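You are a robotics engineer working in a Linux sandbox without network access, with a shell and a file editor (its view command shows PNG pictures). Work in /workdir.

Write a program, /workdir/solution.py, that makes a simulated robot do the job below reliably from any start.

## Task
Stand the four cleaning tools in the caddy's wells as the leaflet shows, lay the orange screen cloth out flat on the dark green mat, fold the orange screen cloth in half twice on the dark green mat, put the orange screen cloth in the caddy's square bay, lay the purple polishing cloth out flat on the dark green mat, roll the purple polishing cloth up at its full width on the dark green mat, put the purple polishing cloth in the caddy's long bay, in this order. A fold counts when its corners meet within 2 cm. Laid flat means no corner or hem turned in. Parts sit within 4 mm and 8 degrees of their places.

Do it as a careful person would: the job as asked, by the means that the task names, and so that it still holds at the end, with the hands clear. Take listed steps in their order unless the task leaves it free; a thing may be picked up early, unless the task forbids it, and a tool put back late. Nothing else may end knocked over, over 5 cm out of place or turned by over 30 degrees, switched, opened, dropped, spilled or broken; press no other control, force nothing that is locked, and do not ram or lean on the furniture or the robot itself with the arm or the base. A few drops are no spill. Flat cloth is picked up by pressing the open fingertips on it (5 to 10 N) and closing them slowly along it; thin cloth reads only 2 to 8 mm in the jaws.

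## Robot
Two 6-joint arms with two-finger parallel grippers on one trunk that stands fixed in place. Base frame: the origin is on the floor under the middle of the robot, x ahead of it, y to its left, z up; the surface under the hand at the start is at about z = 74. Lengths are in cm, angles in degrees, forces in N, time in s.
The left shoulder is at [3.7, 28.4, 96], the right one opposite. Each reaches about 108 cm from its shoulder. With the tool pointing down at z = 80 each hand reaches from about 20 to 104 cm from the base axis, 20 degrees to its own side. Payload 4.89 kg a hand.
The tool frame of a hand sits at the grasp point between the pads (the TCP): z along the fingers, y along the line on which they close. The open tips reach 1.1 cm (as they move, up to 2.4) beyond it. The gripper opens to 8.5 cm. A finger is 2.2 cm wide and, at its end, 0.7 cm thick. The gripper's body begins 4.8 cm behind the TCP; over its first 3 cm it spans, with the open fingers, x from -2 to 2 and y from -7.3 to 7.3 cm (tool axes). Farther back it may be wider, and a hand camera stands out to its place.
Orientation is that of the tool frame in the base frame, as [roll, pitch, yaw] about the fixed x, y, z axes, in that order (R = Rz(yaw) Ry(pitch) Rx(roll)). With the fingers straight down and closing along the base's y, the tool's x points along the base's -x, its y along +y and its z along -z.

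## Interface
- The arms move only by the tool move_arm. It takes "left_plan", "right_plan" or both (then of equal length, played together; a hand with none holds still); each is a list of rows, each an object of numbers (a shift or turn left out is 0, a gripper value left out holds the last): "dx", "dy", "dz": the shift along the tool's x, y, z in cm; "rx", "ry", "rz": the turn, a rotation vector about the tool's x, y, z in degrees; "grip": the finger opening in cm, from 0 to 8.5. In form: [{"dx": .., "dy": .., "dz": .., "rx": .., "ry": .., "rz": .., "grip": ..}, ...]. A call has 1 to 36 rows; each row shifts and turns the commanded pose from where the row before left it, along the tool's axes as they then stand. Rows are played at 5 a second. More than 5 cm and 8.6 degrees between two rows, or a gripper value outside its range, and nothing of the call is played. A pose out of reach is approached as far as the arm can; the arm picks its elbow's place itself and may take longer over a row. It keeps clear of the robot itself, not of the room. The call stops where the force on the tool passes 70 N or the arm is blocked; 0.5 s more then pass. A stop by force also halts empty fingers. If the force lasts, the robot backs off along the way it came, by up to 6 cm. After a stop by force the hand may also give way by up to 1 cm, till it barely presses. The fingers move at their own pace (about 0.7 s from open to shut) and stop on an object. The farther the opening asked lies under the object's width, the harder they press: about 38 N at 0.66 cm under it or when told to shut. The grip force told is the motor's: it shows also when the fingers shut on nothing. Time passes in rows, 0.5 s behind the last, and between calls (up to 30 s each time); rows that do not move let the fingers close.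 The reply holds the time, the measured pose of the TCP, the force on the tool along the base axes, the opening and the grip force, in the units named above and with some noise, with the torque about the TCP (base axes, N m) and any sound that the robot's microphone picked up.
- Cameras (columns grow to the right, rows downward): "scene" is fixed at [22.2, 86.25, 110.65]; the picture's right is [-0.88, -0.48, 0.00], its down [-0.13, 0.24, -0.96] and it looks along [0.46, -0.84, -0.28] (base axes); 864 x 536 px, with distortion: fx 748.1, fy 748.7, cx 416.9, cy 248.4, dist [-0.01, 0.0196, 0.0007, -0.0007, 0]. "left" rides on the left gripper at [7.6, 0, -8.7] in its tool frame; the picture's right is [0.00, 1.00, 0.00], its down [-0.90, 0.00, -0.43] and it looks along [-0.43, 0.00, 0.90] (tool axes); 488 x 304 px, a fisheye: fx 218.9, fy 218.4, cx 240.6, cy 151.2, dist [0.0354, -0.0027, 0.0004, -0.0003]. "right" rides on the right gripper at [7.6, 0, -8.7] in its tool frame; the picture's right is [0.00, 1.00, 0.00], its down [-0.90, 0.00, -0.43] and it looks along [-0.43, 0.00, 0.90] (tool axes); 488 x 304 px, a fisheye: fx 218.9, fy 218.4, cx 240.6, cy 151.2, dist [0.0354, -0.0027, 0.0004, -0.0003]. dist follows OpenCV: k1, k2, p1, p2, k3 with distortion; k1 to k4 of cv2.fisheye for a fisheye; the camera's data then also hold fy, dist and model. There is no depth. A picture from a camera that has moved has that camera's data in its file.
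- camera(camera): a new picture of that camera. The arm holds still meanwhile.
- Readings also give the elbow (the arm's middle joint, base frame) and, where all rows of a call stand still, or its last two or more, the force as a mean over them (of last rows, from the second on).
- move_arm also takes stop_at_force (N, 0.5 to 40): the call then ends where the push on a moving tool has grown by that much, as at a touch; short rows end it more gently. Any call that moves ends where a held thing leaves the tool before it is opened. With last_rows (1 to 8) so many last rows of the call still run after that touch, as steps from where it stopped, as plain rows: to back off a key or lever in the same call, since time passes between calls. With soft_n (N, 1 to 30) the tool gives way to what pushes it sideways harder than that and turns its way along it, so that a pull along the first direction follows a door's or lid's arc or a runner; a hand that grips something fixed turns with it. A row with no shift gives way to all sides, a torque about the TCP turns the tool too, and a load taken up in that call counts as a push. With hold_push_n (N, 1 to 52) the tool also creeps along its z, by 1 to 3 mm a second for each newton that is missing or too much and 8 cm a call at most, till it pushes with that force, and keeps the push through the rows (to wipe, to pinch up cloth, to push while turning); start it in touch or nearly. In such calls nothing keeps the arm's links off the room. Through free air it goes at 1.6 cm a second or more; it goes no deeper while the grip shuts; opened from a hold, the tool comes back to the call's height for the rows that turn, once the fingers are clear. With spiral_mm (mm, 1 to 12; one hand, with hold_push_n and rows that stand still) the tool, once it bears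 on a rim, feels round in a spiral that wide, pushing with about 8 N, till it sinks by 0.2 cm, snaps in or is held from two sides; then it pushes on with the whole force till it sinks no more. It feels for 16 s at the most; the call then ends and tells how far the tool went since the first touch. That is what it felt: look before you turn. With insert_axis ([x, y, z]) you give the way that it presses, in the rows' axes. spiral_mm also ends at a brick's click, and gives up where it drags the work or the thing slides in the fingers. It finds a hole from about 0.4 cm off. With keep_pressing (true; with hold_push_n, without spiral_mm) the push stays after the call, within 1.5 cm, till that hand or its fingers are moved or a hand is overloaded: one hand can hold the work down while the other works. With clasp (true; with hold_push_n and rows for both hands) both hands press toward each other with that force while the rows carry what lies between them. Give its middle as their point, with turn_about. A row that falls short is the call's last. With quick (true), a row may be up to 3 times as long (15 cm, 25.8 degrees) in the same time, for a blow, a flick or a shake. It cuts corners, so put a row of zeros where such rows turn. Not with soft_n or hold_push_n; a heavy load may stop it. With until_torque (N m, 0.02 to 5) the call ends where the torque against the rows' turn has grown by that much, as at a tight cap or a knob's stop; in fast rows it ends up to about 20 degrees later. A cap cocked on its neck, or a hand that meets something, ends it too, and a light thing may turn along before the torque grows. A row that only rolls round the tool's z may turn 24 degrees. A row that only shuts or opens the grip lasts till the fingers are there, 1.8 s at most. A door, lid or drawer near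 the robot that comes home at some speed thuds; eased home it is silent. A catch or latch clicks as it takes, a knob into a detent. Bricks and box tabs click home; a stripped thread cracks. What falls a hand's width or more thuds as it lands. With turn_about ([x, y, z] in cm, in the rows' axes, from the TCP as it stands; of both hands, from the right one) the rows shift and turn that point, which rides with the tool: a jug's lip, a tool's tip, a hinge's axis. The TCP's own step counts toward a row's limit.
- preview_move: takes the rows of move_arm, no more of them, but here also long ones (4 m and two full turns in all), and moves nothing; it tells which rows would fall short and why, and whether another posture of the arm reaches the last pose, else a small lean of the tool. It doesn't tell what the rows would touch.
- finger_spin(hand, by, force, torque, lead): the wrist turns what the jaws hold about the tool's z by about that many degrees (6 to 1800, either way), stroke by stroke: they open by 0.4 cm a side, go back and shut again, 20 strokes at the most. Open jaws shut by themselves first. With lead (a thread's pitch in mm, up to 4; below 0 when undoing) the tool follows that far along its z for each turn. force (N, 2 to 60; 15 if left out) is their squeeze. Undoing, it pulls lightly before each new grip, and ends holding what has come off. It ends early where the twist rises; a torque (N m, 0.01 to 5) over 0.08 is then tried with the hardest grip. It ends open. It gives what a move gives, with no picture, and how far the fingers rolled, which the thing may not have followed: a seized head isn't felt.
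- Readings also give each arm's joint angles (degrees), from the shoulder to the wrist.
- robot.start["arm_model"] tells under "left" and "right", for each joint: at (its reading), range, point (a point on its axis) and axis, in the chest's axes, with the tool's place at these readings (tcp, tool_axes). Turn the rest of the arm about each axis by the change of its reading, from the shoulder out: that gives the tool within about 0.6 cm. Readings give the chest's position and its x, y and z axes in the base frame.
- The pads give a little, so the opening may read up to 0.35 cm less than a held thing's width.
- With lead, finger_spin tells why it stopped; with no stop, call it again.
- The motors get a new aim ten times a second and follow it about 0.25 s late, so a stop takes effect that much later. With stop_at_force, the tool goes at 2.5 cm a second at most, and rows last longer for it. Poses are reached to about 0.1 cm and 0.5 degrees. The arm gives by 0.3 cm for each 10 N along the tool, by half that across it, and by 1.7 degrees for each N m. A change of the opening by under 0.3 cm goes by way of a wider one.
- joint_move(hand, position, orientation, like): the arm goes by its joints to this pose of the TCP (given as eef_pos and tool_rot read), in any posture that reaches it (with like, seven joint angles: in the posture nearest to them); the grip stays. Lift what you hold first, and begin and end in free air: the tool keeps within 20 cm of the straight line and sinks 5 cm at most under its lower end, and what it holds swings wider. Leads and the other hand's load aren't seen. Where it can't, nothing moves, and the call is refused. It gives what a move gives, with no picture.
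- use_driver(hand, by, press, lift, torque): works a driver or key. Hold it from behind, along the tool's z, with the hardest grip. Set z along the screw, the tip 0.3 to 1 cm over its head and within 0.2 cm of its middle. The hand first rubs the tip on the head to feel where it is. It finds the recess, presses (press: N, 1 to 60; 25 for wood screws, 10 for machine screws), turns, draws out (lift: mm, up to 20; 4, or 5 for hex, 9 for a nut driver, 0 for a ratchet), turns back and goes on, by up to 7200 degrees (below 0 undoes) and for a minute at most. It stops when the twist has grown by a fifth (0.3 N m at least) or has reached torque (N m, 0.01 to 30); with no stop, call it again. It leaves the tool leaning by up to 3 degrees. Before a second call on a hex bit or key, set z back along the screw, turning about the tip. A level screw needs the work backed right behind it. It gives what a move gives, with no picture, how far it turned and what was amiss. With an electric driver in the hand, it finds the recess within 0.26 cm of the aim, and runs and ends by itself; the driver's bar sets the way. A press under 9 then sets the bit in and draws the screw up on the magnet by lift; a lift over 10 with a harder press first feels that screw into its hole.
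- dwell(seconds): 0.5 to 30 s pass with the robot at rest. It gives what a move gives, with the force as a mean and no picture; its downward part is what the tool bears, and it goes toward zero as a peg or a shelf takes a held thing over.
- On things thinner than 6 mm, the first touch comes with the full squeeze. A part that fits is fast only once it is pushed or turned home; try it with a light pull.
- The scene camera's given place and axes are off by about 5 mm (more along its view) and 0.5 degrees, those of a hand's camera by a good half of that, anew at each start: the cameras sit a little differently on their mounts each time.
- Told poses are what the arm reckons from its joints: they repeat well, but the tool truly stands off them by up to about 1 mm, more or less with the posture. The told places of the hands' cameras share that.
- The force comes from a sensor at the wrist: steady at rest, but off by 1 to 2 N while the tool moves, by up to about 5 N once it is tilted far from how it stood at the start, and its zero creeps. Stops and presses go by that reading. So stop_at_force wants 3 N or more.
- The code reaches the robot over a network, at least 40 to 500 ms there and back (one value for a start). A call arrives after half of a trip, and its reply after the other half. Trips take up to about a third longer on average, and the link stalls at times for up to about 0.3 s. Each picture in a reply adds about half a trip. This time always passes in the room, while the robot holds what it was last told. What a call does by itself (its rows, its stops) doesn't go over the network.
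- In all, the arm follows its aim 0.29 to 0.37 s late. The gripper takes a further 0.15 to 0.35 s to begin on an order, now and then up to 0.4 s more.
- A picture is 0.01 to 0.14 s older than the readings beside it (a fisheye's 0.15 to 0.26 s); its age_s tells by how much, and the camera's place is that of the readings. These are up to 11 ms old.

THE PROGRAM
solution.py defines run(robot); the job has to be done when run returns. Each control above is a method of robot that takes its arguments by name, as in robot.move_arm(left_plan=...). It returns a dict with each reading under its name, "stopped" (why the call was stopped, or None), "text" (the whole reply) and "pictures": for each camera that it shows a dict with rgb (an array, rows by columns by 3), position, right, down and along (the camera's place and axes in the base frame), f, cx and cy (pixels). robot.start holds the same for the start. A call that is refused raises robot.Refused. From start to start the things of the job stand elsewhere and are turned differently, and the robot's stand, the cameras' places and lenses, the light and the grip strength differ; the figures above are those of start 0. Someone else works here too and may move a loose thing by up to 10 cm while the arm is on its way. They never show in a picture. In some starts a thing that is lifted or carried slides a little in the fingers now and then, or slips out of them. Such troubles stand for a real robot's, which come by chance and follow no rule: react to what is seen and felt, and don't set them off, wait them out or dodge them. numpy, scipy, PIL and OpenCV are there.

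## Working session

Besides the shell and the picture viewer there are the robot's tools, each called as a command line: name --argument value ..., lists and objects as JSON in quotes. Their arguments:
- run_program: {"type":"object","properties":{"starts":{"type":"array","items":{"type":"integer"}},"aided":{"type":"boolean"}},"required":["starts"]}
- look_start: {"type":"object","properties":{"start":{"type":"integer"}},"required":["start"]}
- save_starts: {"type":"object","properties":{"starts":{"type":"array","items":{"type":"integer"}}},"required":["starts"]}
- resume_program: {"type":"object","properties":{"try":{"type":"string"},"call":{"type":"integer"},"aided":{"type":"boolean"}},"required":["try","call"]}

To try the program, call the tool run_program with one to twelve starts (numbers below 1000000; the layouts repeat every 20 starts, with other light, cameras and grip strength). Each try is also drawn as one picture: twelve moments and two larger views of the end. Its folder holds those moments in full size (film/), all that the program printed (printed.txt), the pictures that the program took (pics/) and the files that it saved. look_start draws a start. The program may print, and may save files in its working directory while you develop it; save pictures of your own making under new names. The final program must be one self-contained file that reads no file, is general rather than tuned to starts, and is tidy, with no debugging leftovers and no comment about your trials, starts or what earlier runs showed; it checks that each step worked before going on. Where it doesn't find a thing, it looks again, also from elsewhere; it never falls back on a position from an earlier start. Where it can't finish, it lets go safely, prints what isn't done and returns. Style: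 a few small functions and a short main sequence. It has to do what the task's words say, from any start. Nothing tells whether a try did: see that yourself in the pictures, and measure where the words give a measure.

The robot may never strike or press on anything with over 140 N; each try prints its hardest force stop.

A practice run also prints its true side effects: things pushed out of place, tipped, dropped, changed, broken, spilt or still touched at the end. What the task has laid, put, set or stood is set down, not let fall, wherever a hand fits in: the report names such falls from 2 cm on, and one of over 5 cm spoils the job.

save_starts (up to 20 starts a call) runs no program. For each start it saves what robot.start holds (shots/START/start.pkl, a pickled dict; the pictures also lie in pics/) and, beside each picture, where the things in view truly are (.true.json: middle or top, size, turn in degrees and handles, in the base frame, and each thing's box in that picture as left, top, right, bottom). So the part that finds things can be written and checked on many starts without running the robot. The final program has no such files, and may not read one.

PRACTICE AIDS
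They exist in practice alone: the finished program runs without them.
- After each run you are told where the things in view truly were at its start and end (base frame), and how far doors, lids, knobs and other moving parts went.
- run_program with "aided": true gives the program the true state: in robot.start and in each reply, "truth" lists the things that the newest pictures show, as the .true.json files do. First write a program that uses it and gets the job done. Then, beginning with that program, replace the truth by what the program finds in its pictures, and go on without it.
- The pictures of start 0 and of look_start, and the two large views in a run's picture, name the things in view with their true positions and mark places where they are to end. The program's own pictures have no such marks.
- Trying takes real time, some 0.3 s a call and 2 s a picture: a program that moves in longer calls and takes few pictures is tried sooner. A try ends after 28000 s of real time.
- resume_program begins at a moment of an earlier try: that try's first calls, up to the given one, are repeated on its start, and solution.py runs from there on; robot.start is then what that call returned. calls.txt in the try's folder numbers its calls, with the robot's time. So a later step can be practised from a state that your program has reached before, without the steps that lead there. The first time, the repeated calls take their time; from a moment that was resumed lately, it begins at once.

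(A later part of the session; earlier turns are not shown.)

```bash
cd /workdir; cat src/10_core.py src/20_view.py
```

```text
"""Packs the cleaning caddy: four tools in their wells, one cloth folded, one rolled.

Lengths are in cm and angles in degrees, in the robot's base frame unless said otherwise.
"""
from collections import namedtuple
from itertools import permutations

import cv2
import numpy as np
from scipy import ndimage
from scipy.optimize import least_squares
from scipy.spatial.transform import Rotation

HANDS = ("left", "right")
SIDE = {"left": 1, "right": -1}
BASE = {"left": (6.0, 42.0), "right": (6.0, -42.0)}      # where each arm's first axis stands
TABLE = 74.0
TRAVEL = TABLE + 22          # a height of the TCP that clears all that stands on the table
OPEN = 8.5
UP = np.array([0.0, 0.0, 1.0])
CHANCE = np.random.default_rng(0)           # varies repeated tries


class Failed(Exception):
    """A step could not be done."""


# ---------------------------------------------------------------- geometry

def unit(v):
    return np.asarray(v, float) / (np.linalg.norm(v) + 1e-9)


def dist(a, b):
    return np.linalg.norm(np.subtract(a, b), axis=-1)


def heading(angle):
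    return np.array([np.cos(np.radians(angle)), np.sin(np.radians(angle))])


def bearing(v):
    return np.degrees(np.arctan2(v[1], v[0]))


def wrap(angle, period=360):
    return (angle + period / 2) % period - period / 2


def turned(xy, angle):
    c, s = heading(angle)
    return np.asarray(xy, float) @ np.array([[c, s], [-s, c]])


def at(xy, z):
    """Points of the plane, lifted to the height z."""
    xy = np.asarray(xy, float)[..., :2]
    return np.concatenate([xy, np.broadcast_to(z, xy.shape[:-1])[..., None]], -1)


# ---------------------------------------------------------------- arms

DOWN = Rotation.from_euler("y", 180, degrees=True)
Pose = namedtuple("Pose", "pos rot grip", defaults=(None, None, None))


def leaning(towards, angle):
    """The turn that tips what is upright towards a level direction."""
    return Rotation.from_rotvec(np.cross(UP, at(unit(towards), 0)) * angle, degrees=True)


def facing(yaw=0.0, lean=0.0):
    """Fingers down and camera looking along yaw, the wrist leaning that way by lean."""
    return leaning(heading(yaw), lean) * Rotation.from_euler("z", yaw, degrees=True) * DOWN


def lean_and_yaw(rot):
    q = (rot * DOWN.inv()).as_quat()
    yaw = wrap(2 * np.degrees(np.arctan2(q[2], q[3])))
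    return np.append((rot * facing(yaw).inv()).as_rotvec(degrees=True), yaw)


class Rig:
    """The robot, moved by poses in the base frame."""

    def __init__(self, robot):
        self.robot, self.state, self.settled = robot, robot.start, False
        self.mount = {hand: np.zeros(6) for hand in HANDS}
        self.asked = {hand: self.width(hand) if self.state[hand + "_grip_force"] < 5 else 0.0 for hand in HANDS}

    def pos(self, hand):
        return np.array(self.state[hand + "_eef_pos"], float)

    def rot(self, hand):
        return Rotation.from_euler("xyz", self.state[hand + "_tool_rot"], degrees=True)

    def width(self, hand):
        return self.state[hand + "_grip_width"]

    def force(self, hand):
        return np.array(self.state.get(hand + "_mean force", self.state[hand + "_contact_force"]), float)

    def settle(self):
        if not self.settled:
            self.state, self.settled = self.robot.dwell(seconds=0.5), True

    def look(self, hand):
        self.settle()
        picture = self.robot.camera(camera=hand)["pictures"][hand]
        return View(picture, self.mount[hand], Pose(self.pos(hand), self.rot(hand), self.width(hand)))

    def rows(self, paths, speed):
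        """Rows that take the hands through their poses in step; a wrist never turns round the back."""
        now = {h: (self.pos(h), lean_and_yaw(self.rot(h)), self.asked[h]) for h in paths}
        rows = {h: [] for h in paths}
        for poses in zip(*paths.values()):
            goal = {h: (now[h][0] if p.pos is None else np.asarray(p.pos, float),
                        now[h][1] if p.rot is None else lean_and_yaw(p.rot),
                        now[h][2] if p.grip is None else p.grip) for h, p in zip(paths, poses)}
            count = int(max(max(dist(now[h][0], goal[h][0]) * 5 / speed,
                                (dist(now[h][1][:3], goal[h][1][:3]) + abs(now[h][1][3] - goal[h][1][3])) / 8.5)
                            for h in paths)) + 1
            for h in paths:
                places, angles, grips = (np.linspace(a, b, count + 1) for a, b in zip(now[h], goal[h]))
                rots = [Rotation.from_rotvec(a[:3], degrees=True) * facing(a[3]) for a in angles]
                for i in range(count):
                    back = rots[i].inv()
                    step = [*back.apply(places[i + 1] - places[i]), *(back * rots[i + 1]).as_rotvec(degrees=True),
                            np.clip(grips[i + 1], 0, OPEN)]
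                    rows[h].append(dict(zip(("dx", "dy", "dz", "rx", "ry", "rz", "grip"), map(float, step))))
            now = goal
        return rows

    def play(self, rows, **options):
        """Plays rows for the named hands. Tells why it stopped, if it did."""
        for first in range(0, len(next(iter(rows.values()))), 36):
            part = {h: r[first:first + 36] for h, r in rows.items()}
            self.state = self.robot.move_arm(**{h + "_plan": r for h, r in part.items()}, **options)
            self.settled = False
            self.asked.update({h: row["grip"] for h in part for row in part[h] if "grip" in row})
            if self.state["stopped"]:
                break
        return self.state["stopped"]

    def move(self, paths, speed=24.0, **options):
        """Takes each named hand through its pose or list of poses. Tells why it didn't get there, if it didn't."""
        paths = {h: [p] if isinstance(p, Pose) else p for h, p in paths.items()}
        stopped = self.play(self.rows(paths, speed), **options)
        short = not options and any(p[-1].pos is not None and dist(p[-1].pos, self.pos(h)) > 2 for h, p in paths.items())
        if short: log('   SHORT', self.state['clock'], [(p[-1].pos, self.pos(h)) for h, p in paths.items()])  #DEV
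        return stopped or ("fell short" if short else None)

    def grip(self, hands, opening, rows, **options):
        """Brings the fingers of one hand, or of several, to an opening over so many rows."""
        hands = [hands] if hands in HANDS else hands
        return self.play({h: [{"grip": float(g)} for g in np.linspace(min(self.width(h), OPEN), opening, rows + 1)[1:]]
                          for h in hands}, **options)

    def still(self, hand, rows, **options):
        return self.play({hand: [{}] * rows}, **options)


# ---------------------------------------------------------------- pictures

WOOD = np.array([200.0, 178.0, 122.0])      # pictures are balanced so that the table has this colour


def tip_reach(opening):
    """How far the fingertips reach beyond the TCP."""
    return np.interp(opening, [0, 2, 4, 6, 8.5], [2.4, 2.35, 2.15, 1.8, 1.1])


def sample(image, pixels):
    """The image's values at sub-pixel places; zero outside it."""
    pixels = np.asarray(pixels, np.float32)
    flat = pixels.reshape(-1, 2)
    padded = np.resize(flat, (len(flat) // 1024 + 1, 1024, 2))
    values = cv2.remap(image.astype(np.float32), padded, None, cv2.INTER_LINEAR)
    return values.reshape(-1, *image.shape[2:])[:len(flat)].reshape(pixels.shape[:-1] + image.shape[2:])


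def grown(mask, radius):
    """The mask widened by so many pixels, or narrowed if that is negative."""
    disc = cv2.getStructuringElement(cv2.MORPH_ELLIPSE, (2 * int(abs(radius)) + 1,) * 2)
    return (cv2.dilate if radius > 0 else cv2.erode)(mask.astype(np.uint8), disc) > 0


def largest(mask):
    labels, count = ndimage.label(mask)
    return labels == 1 + np.argmax(np.bincount(labels.ravel())[1:]) if count else mask


class View:
    """A picture of a hand's camera; mount is the camera's shift and turn from its told place."""

    def __init__(self, picture, mount, hand_pose):
        self.picture, self.hand_pose = picture, hand_pose
        self.centre = np.array([picture["cx"], picture["cy"]])
        self.focal = np.array([picture["f"], picture["fy"]])
        self.remount(mount)
        self.free = self.unhidden()
        self.balance(np.ones(3))
        wood = self.colour(45, 13, 0.2, 0.6, 0.3)
        if wood.sum() > 1500:
            self.balance(WOOD / np.median(self.rgb[wood], 0))

    def remount(self, mount):
        axes = np.array([self.picture[k] for k in ("right", "down", "along")], float)
        self.eye = np.array(self.picture["position"], float) + mount[:3] @ axes
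        self.axes = Rotation.from_rotvec(mount[3:], degrees=True).as_matrix() @ axes

    def balance(self, gains):
        self.rgb = (self.picture["rgb"] * gains).astype(np.float32)
        hsv = cv2.cvtColor(cv2.GaussianBlur(self.rgb, (0, 0), 0.6) / 255, cv2.COLOR_RGB2HSV)
        self.hue, self.sat, self.val = cv2.split(hsv)

    def colour(self, hue, spread, min_sat, max_sat=1.0, min_val=0.06, max_val=9.0):
        return (self.free & (abs(wrap(self.hue - hue)) <= spread) & (self.sat >= min_sat) & (self.sat <= max_sat)
                & (self.val >= min_val) & (self.val <= max_val))

    def unhidden(self):
        """Where the picture shows the room, not the gripper or the lens's rim."""
        pos, rot, opening = self.hand_pose
        gap, tip = opening / 2 - 0.1, tip_reach(opening) + 0.1
        hidden = np.zeros(self.picture["rgb"].shape[:2], np.uint8)
        finger = [(1.25, gap, tip), (1.25, gap + 1.5, tip), (1.25, gap, tip - 4), (1.25, gap + 1.9, tip - 4)]
        links = [(1.7, gap, tip - 3.8), (1.7, gap + 3.3, tip - 4.2), (2.1, 0.6, -7), (2.1, gap + 3.6, -8)]
        body = [(3.2, 0, -5.7), (3.2, 4, -5.7), (1, 0, -5.7), (1, 4, -5.7), (4, 0, -9), (4, 4, -9)]
        for part in (finger, links, body):
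            for side in (1, -1):
                corners = np.vstack([np.multiply(part, (1, side, 1)), np.multiply(part, (-1, side, 1))])
                outline = cv2.convexHull(self.pixels(pos + rot.apply(corners)).astype(np.int32))
                cv2.fillConvexPoly(hidden, outline, 1)
        rows, columns = np.indices(hidden.shape)
        return (hidden == 0) & (np.hypot(columns - self.centre[0], rows - self.centre[1]) < 1.12 * self.focal[0])

    def bent(self, angle):
        return angle * np.polyval([*self.picture["dist"][3::-1], 1.0], angle * angle)

    def pixels(self, points):
        q = (np.asarray(points, float) - self.eye) @ self.axes.T
        off = np.hypot(q[..., 0], q[..., 1]) + 1e-9
        return self.centre + self.focal * q[..., :2] * (self.bent(np.arctan2(off, q[..., 2])) / off)[..., None]

    def rays(self, pixels):
        q = (np.asarray(pixels, float) - self.centre) / self.focal
        off = np.linalg.norm(q, axis=-1) + 1e-9
        angles = np.linspace(0, 1.6, 400)
        angle = np.interp(off, self.bent(angles), angles)
        return at(q * (np.sin(angle) / off)[..., None], np.cos(angle)) @ self.axes

    def on_plane(self, pixels, z=TABLE):
        rays = self.rays(pixels)
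        return self.eye[:2] + rays[..., :2] * ((z - self.eye[2]) / np.minimum(rays[..., 2], -0.05))[..., None]

    def patch(self, mask, z=TABLE):
        """The places, at the height z, of a mask's pixels."""
        return self.on_plane(np.argwhere(mask)[:, ::-1], z)

    def across(self, points, normals, reach):
        """Lines of pixels, four to a pixel, through level edges and along their normals."""
        middle = self.pixels(points)
        along = self.pixels(points + at(turned(normals, 90), 0) * 0.1) - middle
        out = turned(along, 90) / np.linalg.norm(along, axis=-1, keepdims=True)
        out *= np.sign(np.sum(out * (self.pixels(points + at(normals, 0) * 0.1) - middle), -1, keepdims=True))
        return middle[:, None] + out[:, None] * np.linspace(-reach, reach, 8 * reach + 1)[:, None]


# ---------------------------------------------------------------- the mat and the cameras' mounts

Frame = namedtuple("Frame", "centre yaw")


def placed(frame, xy):
    return frame.centre + turned(xy, frame.yaw)


def within(frame, xy):
    return turned(np.asarray(xy)[..., :2] - frame.centre, -frame.yaw)


def green(view):
    return view.colour(145, 40, 0.17, 0.7, 0.08, 0.6)


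def wooden(view):
    return view.colour(43, 10, 0.25, 0.6, 0.3)


def outline(size, step):
    """Points round a rectangle, with their outward normals."""
    points, normals = [], []
    for normal in np.array([(1, 0), (0, 1), (-1, 0), (0, -1)]):
        half = abs(normal[::-1] @ size) / 2 - 0.6
        for s in np.arange(-half, half, step):
            points.append(normal * size / 2 + normal[::-1] * s)
            normals.append(normal)
    return np.array(points), np.array(normals, float)


def spot_mat(view):
    """The mat's rough frame and size, or None if this view doesn't show all of it."""
    points = view.patch(largest(grown(grown(green(view), -2), 2)))
    if len(points) < 3000:
        return None
    centre, size, yaw = cv2.minAreaRect(points.astype(np.float32))
    size = np.array(size if abs(wrap(yaw, 180)) < 45 else size[::-1])
    return (Frame(np.array(centre), wrap(yaw, 90)), size) if 35 < size.min() and size.max() < 42 else None


def mat_edge(view, mat, size):
    """Pixels on the border between mat and table."""
    points, normals = outline(size, 0.5)
    lines = view.across(at(placed(mat, points), TABLE), turned(normals, mat.yaw), 12)
    red = sample(view.rgb[..., 0], lines)
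    dark, light = red[:, :12].mean(1, keepdims=True), red[:, -12:].mean(1, keepdims=True)
    share = np.clip(((light - red) / (light - dark + 1e-3) - 0.3) / 0.4, 0, 1).mean(1, keepdims=True)
    is_mat, is_wood = sample(green(view), lines), sample(wooden(view), lines)
    clean = (is_mat[:, :12].mean(1) > 0.8) & (is_wood[:, -12:].mean(1) > 0.8) & ((is_mat + is_wood).mean(1) > 0.8)
    return (lines[:, 0] + share * (lines[:, -1] - lines[:, 0]))[clean]


def calibrate(views, mat, size):
    """The mounts with which the mat's edges agree in the views of both hands, and the mat's frame and size."""
    shots = [(k, view, mat_edge(view, mat, size + 0.8)) for k, hand in enumerate(HANDS) for view in views[hand]]

    def misses(p):
        mounts, glare, frame, extent = p[:12].reshape(2, 6), p[12:14], Frame(p[14:16], p[16]), p[17:]
        result = [0.2 * p[:14]]
        for k, view, edge in shots:
            view.remount(mounts[k])
            points = at(view.on_plane(edge), TABLE)
            pixel = dist(points, view.eye) / view.focal[0]
            result.append((abs(within(frame, points)) - extent / 2).max(1) + glare[k] * pixel)
        return np.concatenate(result)

    fit = least_squares(misses, [0] * 14 + [*mat.centre, mat.yaw, *size], loss="soft_l1", f_scale=0.05).x
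    misses(fit)
    return dict(zip(HANDS, fit[:12].reshape(2, 6))), Frame(fit[14:16], fit[16]), fit[17:]
```

```bash
cd /workdir; cat src/50_cloth.py src/60_flat.py
```

```text
# ---------------------------------------------------------------- seeing cloth

Cloth = namedtuple("Cloth", "name colour size")
ORANGE = Cloth("orange screen cloth", (23, 8, 0.35, 1.0, 0.12), (26.4, 26.4))
PURPLE = Cloth("purple polishing cloth", (272, 45, 0.15, 1.0, 0.03), (35.4, 24.4))
CAMERA = np.array([7.6, 0.0, -8.7])      # a hand camera's place in its tool frame
MAT_HALF = 19.5
BRINK = 21.5                 # from the mat's middle to the table's near edge
STEP = 0.25                  # the spacing of an outline's points
ROUND = np.array([(1, -1), (1, 1), (-1, 1), (-1, -1)])        # a rectangle's corners, anticlockwise


def area(points):
    return cv2.contourArea(np.asarray(points, np.float32), True)


def middle_of(points):
    return (points.min(0) + points.max(0)) / 2


def gaps(points, places):
    return dist(np.asarray(places)[..., None, :], points).min(-1)


def nearest(points, places):
    return points[dist(np.asarray(places)[..., None, :], points).argmin(-1)]


def sides_of(corners):
    return np.stack([corners, np.roll(corners, -1, 0)], 1)


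def outward(side):
    return turned(unit(side[1] - side[0]), -90)


def table_top(view, mat):
    """Where the picture shows the table and what lies on it."""
    seen = view.patch(largest(grown(grown(wooden(view) | green(view), 2), -4)))
    mask = np.zeros(view.free.shape, np.uint8)
    if len(seen):
        hull = cv2.convexHull(np.clip(seen, mat.centre - [BRINK + 1, 75], mat.centre + [45, 53]).astype(np.float32))[:, 0]
        border = np.linspace(hull, np.roll(hull, -1, 0), 30, axis=1).reshape(-1, 2)
        cv2.fillPoly(mask, [view.pixels(at(border, TABLE)).astype(np.int32)], 1)
    return mask > 0


def spot_cloth(view, cloth, mat, z=TABLE + 0.2):
    """The cloth's outline on the table, anticlockwise, and whether all of it is in view; or None, False."""
    mask = view.colour(*cloth.colour) & table_top(view, mat)
    mask = ndimage.binary_fill_holes(mask & grown(largest(grown(grown(mask, 1), -3)), 9))
    if mask.sum() < 150:
        return None, False
    fine = cv2.resize(cv2.GaussianBlur(mask.astype(np.float32), (0, 0), 0.6), None, fx=3, fy=3) > 0.5
    contours, _ = cv2.findContours(fine.astype(np.uint8), cv2.RETR_EXTERNAL, cv2.CHAIN_APPROX_NONE)
    points = view.on_plane((max(contours, key=cv2.contourArea)[:, 0] - 1) / 3, z)
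    points = ndimage.gaussian_filter1d(points if area(points) > 0 else points[::-1], 2, 0, mode="wrap")
    way = np.cumsum(dist(points, np.roll(points, 1, 0)))
    even = np.stack([np.interp(np.arange(0, way[-1], STEP), way, c, period=way[-1]) for c in points.T], 1)
    whole = not (grown(mask, 2) & ~view.free).any() and not mask[:2].any()
    return even, whole


def look_down(rig, hand, place, distance=45.0):
    """A view with a place on the table in the middle of what the fingers leave free."""
    for lean in range(0, 40, 3):
        rot = facing(0, 4 - lean)
        pos = at(place, TABLE) - rot.apply(CAMERA + distance * unit([-0.18, 0, 1]))
        if spare_reach(hand, pos, rot) > 1:
            break
    return look_from(rig, hand, pos, pos[2] - TABLE, 0, 4 - lean)


def park(rig, hand, mat):
    """Takes a hand out of the other one's way."""
    if dist(rig.pos(hand), resting(hand, mat).pos) > 3:
        travel(rig, {hand: resting(hand, mat)})


def find_cloth(rig, cloth, mat, near):
    """The outline of the whole cloth, seen from above it."""
    rig.cloth = cloth.name  #DEV
    for place in (near, *(mat.centre + shift for shift in ((0, 0), (5, 32), (0, -35)))):
        for distance in cloth.size[0] + np.array([11, 11, 19]):
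            hand, other = HANDS if place[1] > mat.centre[1] - 20 else HANDS[::-1]
            park(rig, other, mat)
            points, whole = spot_cloth(look_down(rig, hand, place, distance), cloth, mat)
            if points is None or not 60 < area(points) < 1.3 * np.prod(cloth.size):
                break
            if whole and dist(middle_of(points), place) < 12:
                return points
            place = middle_of(points)
    raise Failed(f"the {cloth.name} was not found")


def spread_corners(points, size):
    """Where the corners of a sheet of that size would lie if all that is turned in were opened out."""
    def fit(frame):
        outside = (abs(within(frame, points)) - half).max(1)
        return np.sum(np.exp(-(outside / 0.5) ** 2) - np.clip(outside - 0.6, 0, 2))

    half, frames = np.divide(size, 2), []
    for yaw in np.arange(-45, 135, 0.75):
        local = turned(points, -yaw)
        low, high = np.percentile(local, [3, 97], axis=0)
        slack = half - (high - low) / 2
        frames += [Frame(turned((low + high) / 2 + slack * shift, yaw), yaw) for shift in grid((0, 0), 1, 1).reshape(-1, 2)]
    return placed(max(frames, key=fit), ROUND * half)


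def sharp_corner(points, near):
    """Where the outline's two edges beside a corner would meet."""
    ring = np.roll(points, -np.argmin(dist(points, near)), 0)
    edges = ring[12:32], ring[-32:-12]
    normals = [outward((edge[:4].mean(0), edge[-4:].mean(0))) for edge in edges]
    return near + np.linalg.lstsq(normals, [n @ (edge.mean(0) - near) for n, edge in zip(normals, edges)], rcond=0.5)[0]


def worst_flaw(points, corners):
    """Where the outline falls most short of the flat cloth's, by how much, and the way out there."""
    border = np.linspace(corners, np.roll(corners, -1, 0), 6, endpoint=False, axis=1).reshape(-1, 2)
    short = np.array([-cv2.pointPolygonTest(points.astype(np.float32), tuple(p), True) - 0.4 for p in border])
    short[::6] = np.maximum(short[::6], gaps(points, [sharp_corner(points, c) for c in corners]))
    k = np.argmax(short)
    return nearest(points, border[k]), short[k], unit(outward(border[[k - 1, k]]) + outward(border[[k, k - 23]]))


def bends(points, reach):
    """How sharply the outline turns at each point, over some reach either way."""
    ahead, behind = (np.roll(points, k * int(reach / STEP), 0) for k in (-1, 1))
    return wrap(bearing((ahead - points).T) - bearing((points - behind).T))


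def hems(points, size):
    """The outline's straight stretches from corner to corner: how much like a whole hem each is, its ends, their bends."""
    tight, wide = bends(points, 1.5), bends(points, 5)
    corners = np.flatnonzero((tight + wide == ndimage.maximum_filter1d(tight + wide, 13, mode="wrap")) & (tight + wide > 50))
    for pair in map(list, permutations(corners, 2)):
        ends, span = points[pair], dist(*points[pair])
        inset = (ends[0] - np.roll(points, -pair[0], 0)) @ outward(ends)
        crooked = abs(inset[:(pair[1] - pair[0]) % len(points)]).max()
        if 19 < span < size[0] + 2.5 and crooked < 3.5:
            cornered = np.sum(1.4 * np.exp(-((wide[pair] - 90) / 22) ** 2) + np.minimum(tight[pair], 80) / 60)
            misfit = min(abs(span - np.array(size)))
            yield cornered + min(inset.max(), 22) / 8 - 0.3 * crooked - 0.2 * misfit, ends, wide[pair]


# ---------------------------------------------------------------- handling cloth

Grip = namedtuple("Grip", "place yaw lean", defaults=[(0.0, 0.0)])
PINCH = 3.8                  # the opening with which flat cloth is pinched up
SLIT = 1.5                   # the opening with which cloth is only touched
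NEAREST = 33.0               # how near to the robot the fingertips may come


def tips_at(hand, tip, yaw, lean=(0.0, 0.0)):
    """The pose with the shut fingertips at a point. The wrist leans as told, and back if reach needs it."""
    wanted, home = leaning(lean, np.linalg.norm(lean)) * facing(yaw), unit(np.subtract(BASE[hand], tip[:2]))
    if abs(home @ heading(yaw)) > 0.65:     # this lean keeps both fingertips level
        home = heading(yaw) * (home @ heading(yaw))
    for back in range(56):
        rot = leaning(home, back) * wanted
        pos = tip - rot.apply([0, 0, tip_reach(0)])
        if spare_reach(hand, pos, rot) > 0.3:
            break
    return Pose(pos, rot)


def fingertip(rig, hand):
    return rig.pos(hand) + rig.rot(hand).apply([0, 0, tip_reach(0)])


def out_of_reach(hand, place):
    """By how much an upright hand falls short of a place on the table."""
    return max(-spare_reach(hand, at(place, TABLE + 2), DOWN), 0)


def for_both(places):
    """Two places, in the order in which the left and the right hand get at them best."""
    return max((places, places[::-1]), key=lambda p: unit(p[0] - p[1])[1] - min(sum(map(out_of_reach, HANDS, p)) / 10, 0.6))


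def pair_of_grips(left, right):
    """Both hands' grips, closing across the line between two places. Close together, wrists and cameras stand apart."""
    line, span = unit(left - right), dist(left, right)
    lean = line * np.clip(14.2 + 13 * abs(line[0]) - span, 0, 12)
    yaws = [wrap(bearing(line) + 65, 180) - 65] * 2 if span > 15.5 else [bearing(-line), bearing(line)]
    return {h: Grip(place, np.clip(yaw, -160, 160), SIDE[h] * lean) for h, place, yaw in zip(HANDS, (left, right), yaws)}


def edge_grips(points, ends, along, inset):
    """Both hands' grips so far along from the ends of an edge, which is given anticlockwise, and so far inside it."""
    places = nearest(points, ends + np.outer(np.multiply(along, (1, -1)), unit(ends[1] - ends[0])))
    return pair_of_grips(*for_both(places - outward(ends) * inset))


def shifted(grips, shift):
    return {h: grip._replace(place=grip.place + shift) for h, grip in grips.items()}


def raised(grips, height):
    return {h: grip._replace(place=at(grip.place, TABLE + height)) for h, grip in grips.items()}


def holds(rig, hands, least=0.07):
    return all(least < rig.width(hand) < 3 and rig.asked[hand] == 0 for hand in hands)


def carry(rig, stations, speed=20.0):
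    """Takes the fingertips through stations, each a grip for every hand. Tells whether the cloth is still held."""
    paths = {h: [tips_at(h, *station[h]) for station in stations] for h in stations[0]}
    return not rig.move(paths, speed) and holds(rig, paths)


def touch(rig, grips, opening):
    """Sets the fingertips on the cloth. Tells whether they got there."""
    def poses(height):
        return {h: tips_at(h, *grip)._replace(grip=opening) for h, grip in raised(grips, height).items()}

    over = poses(min(15, max(fingertip(rig, h)[2] for h in grips) - TABLE))
    if rig.move({h: [over[h], poses(1.8)[h]] for h in grips}):
        return False
    rig.move(poses(tip_reach(opening) - 2.8), speed=2.5, stop_at_force=3)
    return True


def slide_fingers(rig, hands, way, opening, force):
    """Opens or shuts the fingers along the cloth. Only the finger on the side of way moves, or both if that is zero."""
    start = max(map(rig.width, hands))
    grips = np.pad(np.linspace(min(start, OPEN), opening, int(2.8 * abs(opening - start)) + 2), 3, "edge")
    steps = np.roll(np.diff(grips, prepend=grips[0]), 1) / 2
    sinks = np.maximum(-np.diff(tip_reach(grips), prepend=tip_reach(grips[0])), 0.002)
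    sides = {h: rig.rot(h).inv().apply(at(way, 0))[1] for h in hands}
    return rig.play({h: [{"dy": float(step * side), "dz": float(sink), "grip": float(grip)}
                         for step, sink, grip in zip(steps, sinks, grips)] for h, side in sides.items()}, hold_push_n=force)


def pinch(rig, grips, opening=PINCH, way=(0, 0)):
    """Presses the open fingertips on the cloth and shuts them along it. Tells whether each hand has cloth."""
    if not touch(rig, grips, opening):
        return False
    if slide_fingers(rig, grips, way, 0, 7):
        slide_fingers(rig, grips, way, 0, 7)
    say(rig, 'pinched', [rig.width(h) for h in grips], [round(float(fingertip(rig,h)[2]-74),2) for h in grips])  #DEV
    return holds(rig, grips, 0.12)


def rub(rig, shifts, force=3):
    """Moves the cloth under the fingertips."""
    rig.move({h: [Pose(rig.pos(h) + at(shift * part, 0)) for part in (0.01, 0.02, 0.03, 1)] for h, shift in shifts.items()},
             speed=5, hold_push_n=force)


def lift_off(rig, hands, height=12):
    rig.move({h: [reachable(h, rig.pos(h) + UP * rise, rig.rot(h)) for rise in (2, height)] for h in hands}, speed=15)


def put_down(rig, hands, mat):
    """Lowers whatever the hands still hold to the table, lets go of it and lifts them clear."""
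    busy = [h for h in hands if rig.asked[h] == 0]
    aloft = {h: fingertip(rig, h) for h in busy if holds(rig, [h]) and fingertip(rig, h)[2] > TABLE + 4}
    if aloft:
        grips = {h: Grip(tip[:2], lean_and_yaw(rig.rot(h))[3]) for h, tip in aloft.items()}
        for idle in set(HANDS) - set(aloft):
            park(rig, idle, mat)
        grips = shifted(grips, mat.centre - np.mean([grip.place for grip in grips.values()], 0))
        carry(rig, [raised(grips, max(tip[2] for tip in aloft.values()) - TABLE), raised(grips, 4)])
    if busy:
        rig.grip(busy, 5, rows=1)
        lift_off(rig, busy)


# ---------------------------------------------------------------- laying cloth out flat

def work_place(cloth, mat):
    """The middle of the place on the mat where both hands reach the flat cloth best."""
    play = np.minimum(MAT_HALF - 1 - np.divide(cloth.size, 2), 4.5)
    return mat.centre + np.clip([58, 0] - mat.centre, -play, play)


def take_tip(rig, hand, points, tip, mat):
    """Pinches a bit of cloth that sticks out. Gives the grip and the way into the cloth there, or None."""
    inward = unit(points[dist(points, tip) < 5].mean(0) - tip + 0.5 * unit(points.mean(0) - tip))
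    for depth, opening in ((3.0, 4.2), (4.0, 5.4), (3.5, 7)):
        place = np.maximum(tip + inward * depth, mat.centre - [BRINK - 3, 99])
        grip = Grip(place, wrap(bearing(inward) + 20 * SIDE[hand], 180) - 20 * SIDE[hand])
        if pinch(rig, {hand: grip}, opening):
            return grip, inward
        put_down(rig, [hand], mat)
    return None, None


def trail(rig, points, tip, cloth, mat):
    """Hangs the cloth by a tip from the left hand and trails it across the mat. Gives its outline, or None."""
    grip, inward = take_tip(rig, "left", points, tip, mat)
    if not grip:
        return None
    hang, yaw = np.hypot(*cloth.size), np.clip(grip.yaw + wrap(-90 - bearing(inward)), -135, 135)
    way = [(-3, 0, hang + 2), (-3, -17, hang), (-3, -6, hang - 6), (-3, hang - 13, 1.5)]
    if carry(rig, [{"left": Grip(at(grip.place + inward * 4, TABLE + 14), grip.yaw)}]
             + [{"left": Grip(at(mat.centre, TABLE) + p, yaw, (0, 12))} for p in way]):
        return spot_cloth(look_from(rig, "right", mat.centre - [2, 0], 26, 0, 4), cloth, mat)[0]


def open_out(rig, points, cloth, mat):
    """What hangs lowest is a corner: finds two opposite ones and lays the cloth down by them."""
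    tip = max(points[::3], key=lambda p: dist(p, points.mean(0)) - out_of_reach("left", p))
    if dist(tip, points.mean(0)) ** 2 > area(points):       # a long bundle opens from its side
        tip = nearest(points, points.mean(0) + CHANCE.normal(0, 2, 2))
    for tries_left in (2, 1, 0):
        points = trail(rig, points, tip, cloth, mat)
        if points is None:
            return
        held = fingertip(rig, "left")[:2]
        tip = points[np.argmax(dist(points, held))]
        say(rig, 'tail', float(dist(tip, held)), tcloth(rig, cloth))  #DEV
        if dist(tip, held) > np.hypot(*cloth.size) - (7.5 if tries_left else 12):
            break
        put_down(rig, ["left"], mat)
        park(rig, "right", mat)
    else:
        return
    if cloth.size[0] - cloth.size[1] < 5:           # a square is held off its diagonal, or two corners would coincide
        tip = max(points[dist(points, tip) < 7], key=lambda p: abs(wrap(bearing(p - held) - bearing(tip - held))))
    if take_tip(rig, "right", points, tip, mat)[0]:
        lay_down(rig, 1, 22, cloth, mat)


def lay_down(rig, forward, length, cloth, mat):
    """Lifts the cloth in both hands, draws it taut and trails it onto the mat, away from the robot or towards it."""
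    def abreast(place, height, turn=1.0):
        offset = heading(skew * (1 - turn) + 90) * span / 2
        return {h: g._replace(place=at(np.maximum(g.place, [NEAREST, -99]), TABLE + height), yaw=np.clip(yaws[h] - skew * turn, -160, 160))
                for h, g in pair_of_grips(place + offset, place - offset).items()}

    left, right = (fingertip(rig, h)[:2] for h in HANDS)
    yaws, spot = {h: lean_and_yaw(rig.rot(h))[3] for h in HANDS}, work_place(cloth, mat)
    middle, span, skew = (left + right) / 2, dist(left, right), wrap(bearing(left - right) - 90)
    aloft, hang, end = spot - [6 * forward, 0], length - 3.5, length / 2 - 4.4
    if not carry(rig, [abreast(middle + (aloft - middle) * s, 6 + (length - 4) * s ** 0.5, s) for s in np.linspace(0, 1, 5)]):
        return False
    rig.move({h: Pose(rig.pos(h) + [0, SIDE[h] * 6, 0]) for h in HANDS}, speed=0.9, stop_at_force=2)
    say(rig, 'taut', span, dist(*(fingertip(rig, h) for h in HANDS)), [(rig.force(h)[1].item(), rig.width(h)) for h in HANDS]); rig.look('scene')  #DEV
    span = dist(*(fingertip(rig, h) for h in HANDS)) - 0.7
    way = [(end - hang - 8, hang + 3), (end - hang + 1, hang - 4), (end - 6, 3.5), (end - 1.5, 0.8), (end, 0.4)]
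    return carry(rig, [abreast(spot + [max(x, -25) * forward, 0], height) for x, height in way], speed=14)


def hem_to_hold(points, cloth, trailed, mat):
    """The ends of the likeliest hem and the grips on it, or None. Short hems and the one trailed last come first."""
    options = []
    for likeness, ends, bend in hems(points, cloth.size):
        grips = edge_grips(points, ends, np.interp(bend, [105, 125], [1.8, 4.5]), 0.8 + PINCH / 2)
        trouble = sum(out_of_reach(h, g.place) + max(mat.centre[0] - BRINK + 3 - g.place[0], 0) * 9 for h, g in grips.items())
        merit = likeness + 0.4 * outward(ends) @ trailed + (dist(*ends) < 29) - trouble / 5 + CHANCE.uniform(0, 0.6)
        if merit > 3.5 and dist(*(g.place for g in grips.values())) > 15.6:
            options.append((merit, ends, grips))
    return max(options, key=lambda option: option[0])[1:] if options else None


def lay_by_hem(rig, ends, grips, cloth, mat):
    """Takes the cloth by the ends of a hem and lays it down anew. Gives the way its loose end was trailed."""
    forward = np.sign((ends[1] - ends[0]) @ (grips["left"].place - grips["right"].place))
    if pinch(rig, grips) and lay_down(rig, forward, cloth.size[int(dist(*ends) > 29)], cloth, mat):
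        slide_fingers(rig, HANDS, (forward, 0), PINCH + 1.5, 4)
        lift_off(rig, HANDS)
    return np.array([-forward, 0])


def drag(rig, points, side, reach, cloth, mat):
    """Draws the cloth by a side, under two fingertips, till that side lies square so far from the work place's middle."""
    grips, turn = edge_grips(points, nearest(points, side), 2.5, 2.2), wrap(-bearing(outward(side)), 90)
    goal = work_place(cloth, mat) + turned(outward(side), turn) * reach
    if touch(rig, grips, SLIT):
        rub(rig, {h: goal + turned(g.place - side.mean(0), turn) * 1.05 - g.place for h, g in grips.items()})
    lift_off(rig, HANDS)


def drag_clear(rig, points, corners, out, cloth, mat):
    """Draws the cloth away from a flaw, as far as the mat and reach allow, which pulls out wrinkles and tucks."""
    def reach(side):
        edge = np.clip(spot + outward(side).round() * 20, mat.centre - MAT_HALF + 1, np.minimum(mat.centre + MAT_HALF - 1, [91, 99]))
        return dist(edge, spot)

    spot = work_place(cloth, mat)
    side = max(sides_of(corners), key=lambda s: (reach(s) - (s.mean(0) - spot) @ outward(s)) * (0.35 - outward(s) @ out))
    drag(rig, points, side, reach(side), cloth, mat)


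def iron(rig, grips, out):
    """Holds the cloth down with one finger and strokes outwards with the other, over the places of the grips."""
    if touch(rig, shifted(grips, -out * 6), SLIT):
        slide_fingers(rig, grips, out, 8, 4)
    lift_off(rig, grips)


def unfurl(rig, place, short, out, mat):
    """Rolls out what is turned under at a place by rubbing it inwards and back, then strokes out what is turned up."""
    hand, other = HANDS if out_of_reach("left", place) <= out_of_reach("right", place) else HANDS[::-1]
    grips = {hand: Grip(place, wrap(bearing(out) + 90 + 20 * SIDE[hand], 180) - 20 * SIDE[hand])}
    inwards = min(2 * short + 2.5, 9)
    park(rig, other, mat)
    if touch(rig, shifted(grips, -out * 1.9), SLIT):
        rub(rig, {hand: -out * inwards}, VAR['rub'])
        slide_fingers(rig, grips, out, SLIT + min(short, 4) + 0.3, VAR['rub'])
        rub(rig, {hand: out * (inwards + 0.5)})
    lift_off(rig, grips, 4)
    iron(rig, shifted(grips, out * min(short, 1.5) * 0.5), out)


def lay_flat(rig, cloth, mat, near, rounds=40):
    """Lays the cloth out flat and square on the mat, lengthwise away from the robot. Gives its outline."""
    spot, trailed, repairs, lays = work_place(cloth, mat), np.zeros(2), 0, 0
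    for _ in range(rounds):
        points = find_cloth(rig, cloth, mat, near)
        near, corners = spot, spread_corners(points, cloth.size)
        share, (place, short, out) = area(points) / np.prod(cloth.size), worst_flaw(points, corners)
        nearly_flat = share > 0.86 and short < 6 and np.ptp(points[:, 0]) > cloth.size[0] - 5
        say(rig, cloth.name[:6], [round(float(short), 1)], float(share), 0, tcloth(rig, cloth))  #DEV
        if rig.state['clock'] > LIMIT[0]: return points  #DEV
        if nearly_flat and short < 0.85 and share > 0.96:
            if abs(within(mat, points)).max() < MAT_HALF + 0.2 and abs(wrap(bearing(corners[1] - corners[0]), 90)) < 8:
                return points
            side = sides_of(corners)[np.argmax([(s.mean(0) - mat.centre) @ outward(s) for s in sides_of(corners)]) - 2]
            say(rig, 'ACT', 'centre')  #DEV
            drag(rig, points, side, dist(side.mean(0), corners.mean(0)) + 0.5, cloth, mat)
        elif nearly_flat and repairs < 6:
            say(rig, 'ACT', 'drag' if repairs % 3 == 0 and share < 0.985 else 'unfurl')  #DEV
            if repairs % 3 == 0 and share < 0.985:
                drag_clear(rig, points, corners, out, cloth, mat)
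            else:
                unfurl(rig, place, short, out, mat)
            repairs, lays = repairs + 1, 0
        elif share > 0.42 and lays < (3 if share < 0.75 else 5) and (hem := hem_to_hold(points, cloth, trailed, mat)):
            say(rig, 'ACT', 'lay')  #DEV
            trailed, repairs, lays = lay_by_hem(rig, *hem, cloth, mat), 0, lays + 1
        else:
            say(rig, 'ACT', 'open')  #DEV
            open_out(rig, points, cloth, mat)
            trailed, repairs, lays = np.array([-1, 0]), 0, 0
        put_down(rig, HANDS, mat)
    raise Failed(f"the {cloth.name} would not lie flat")
```

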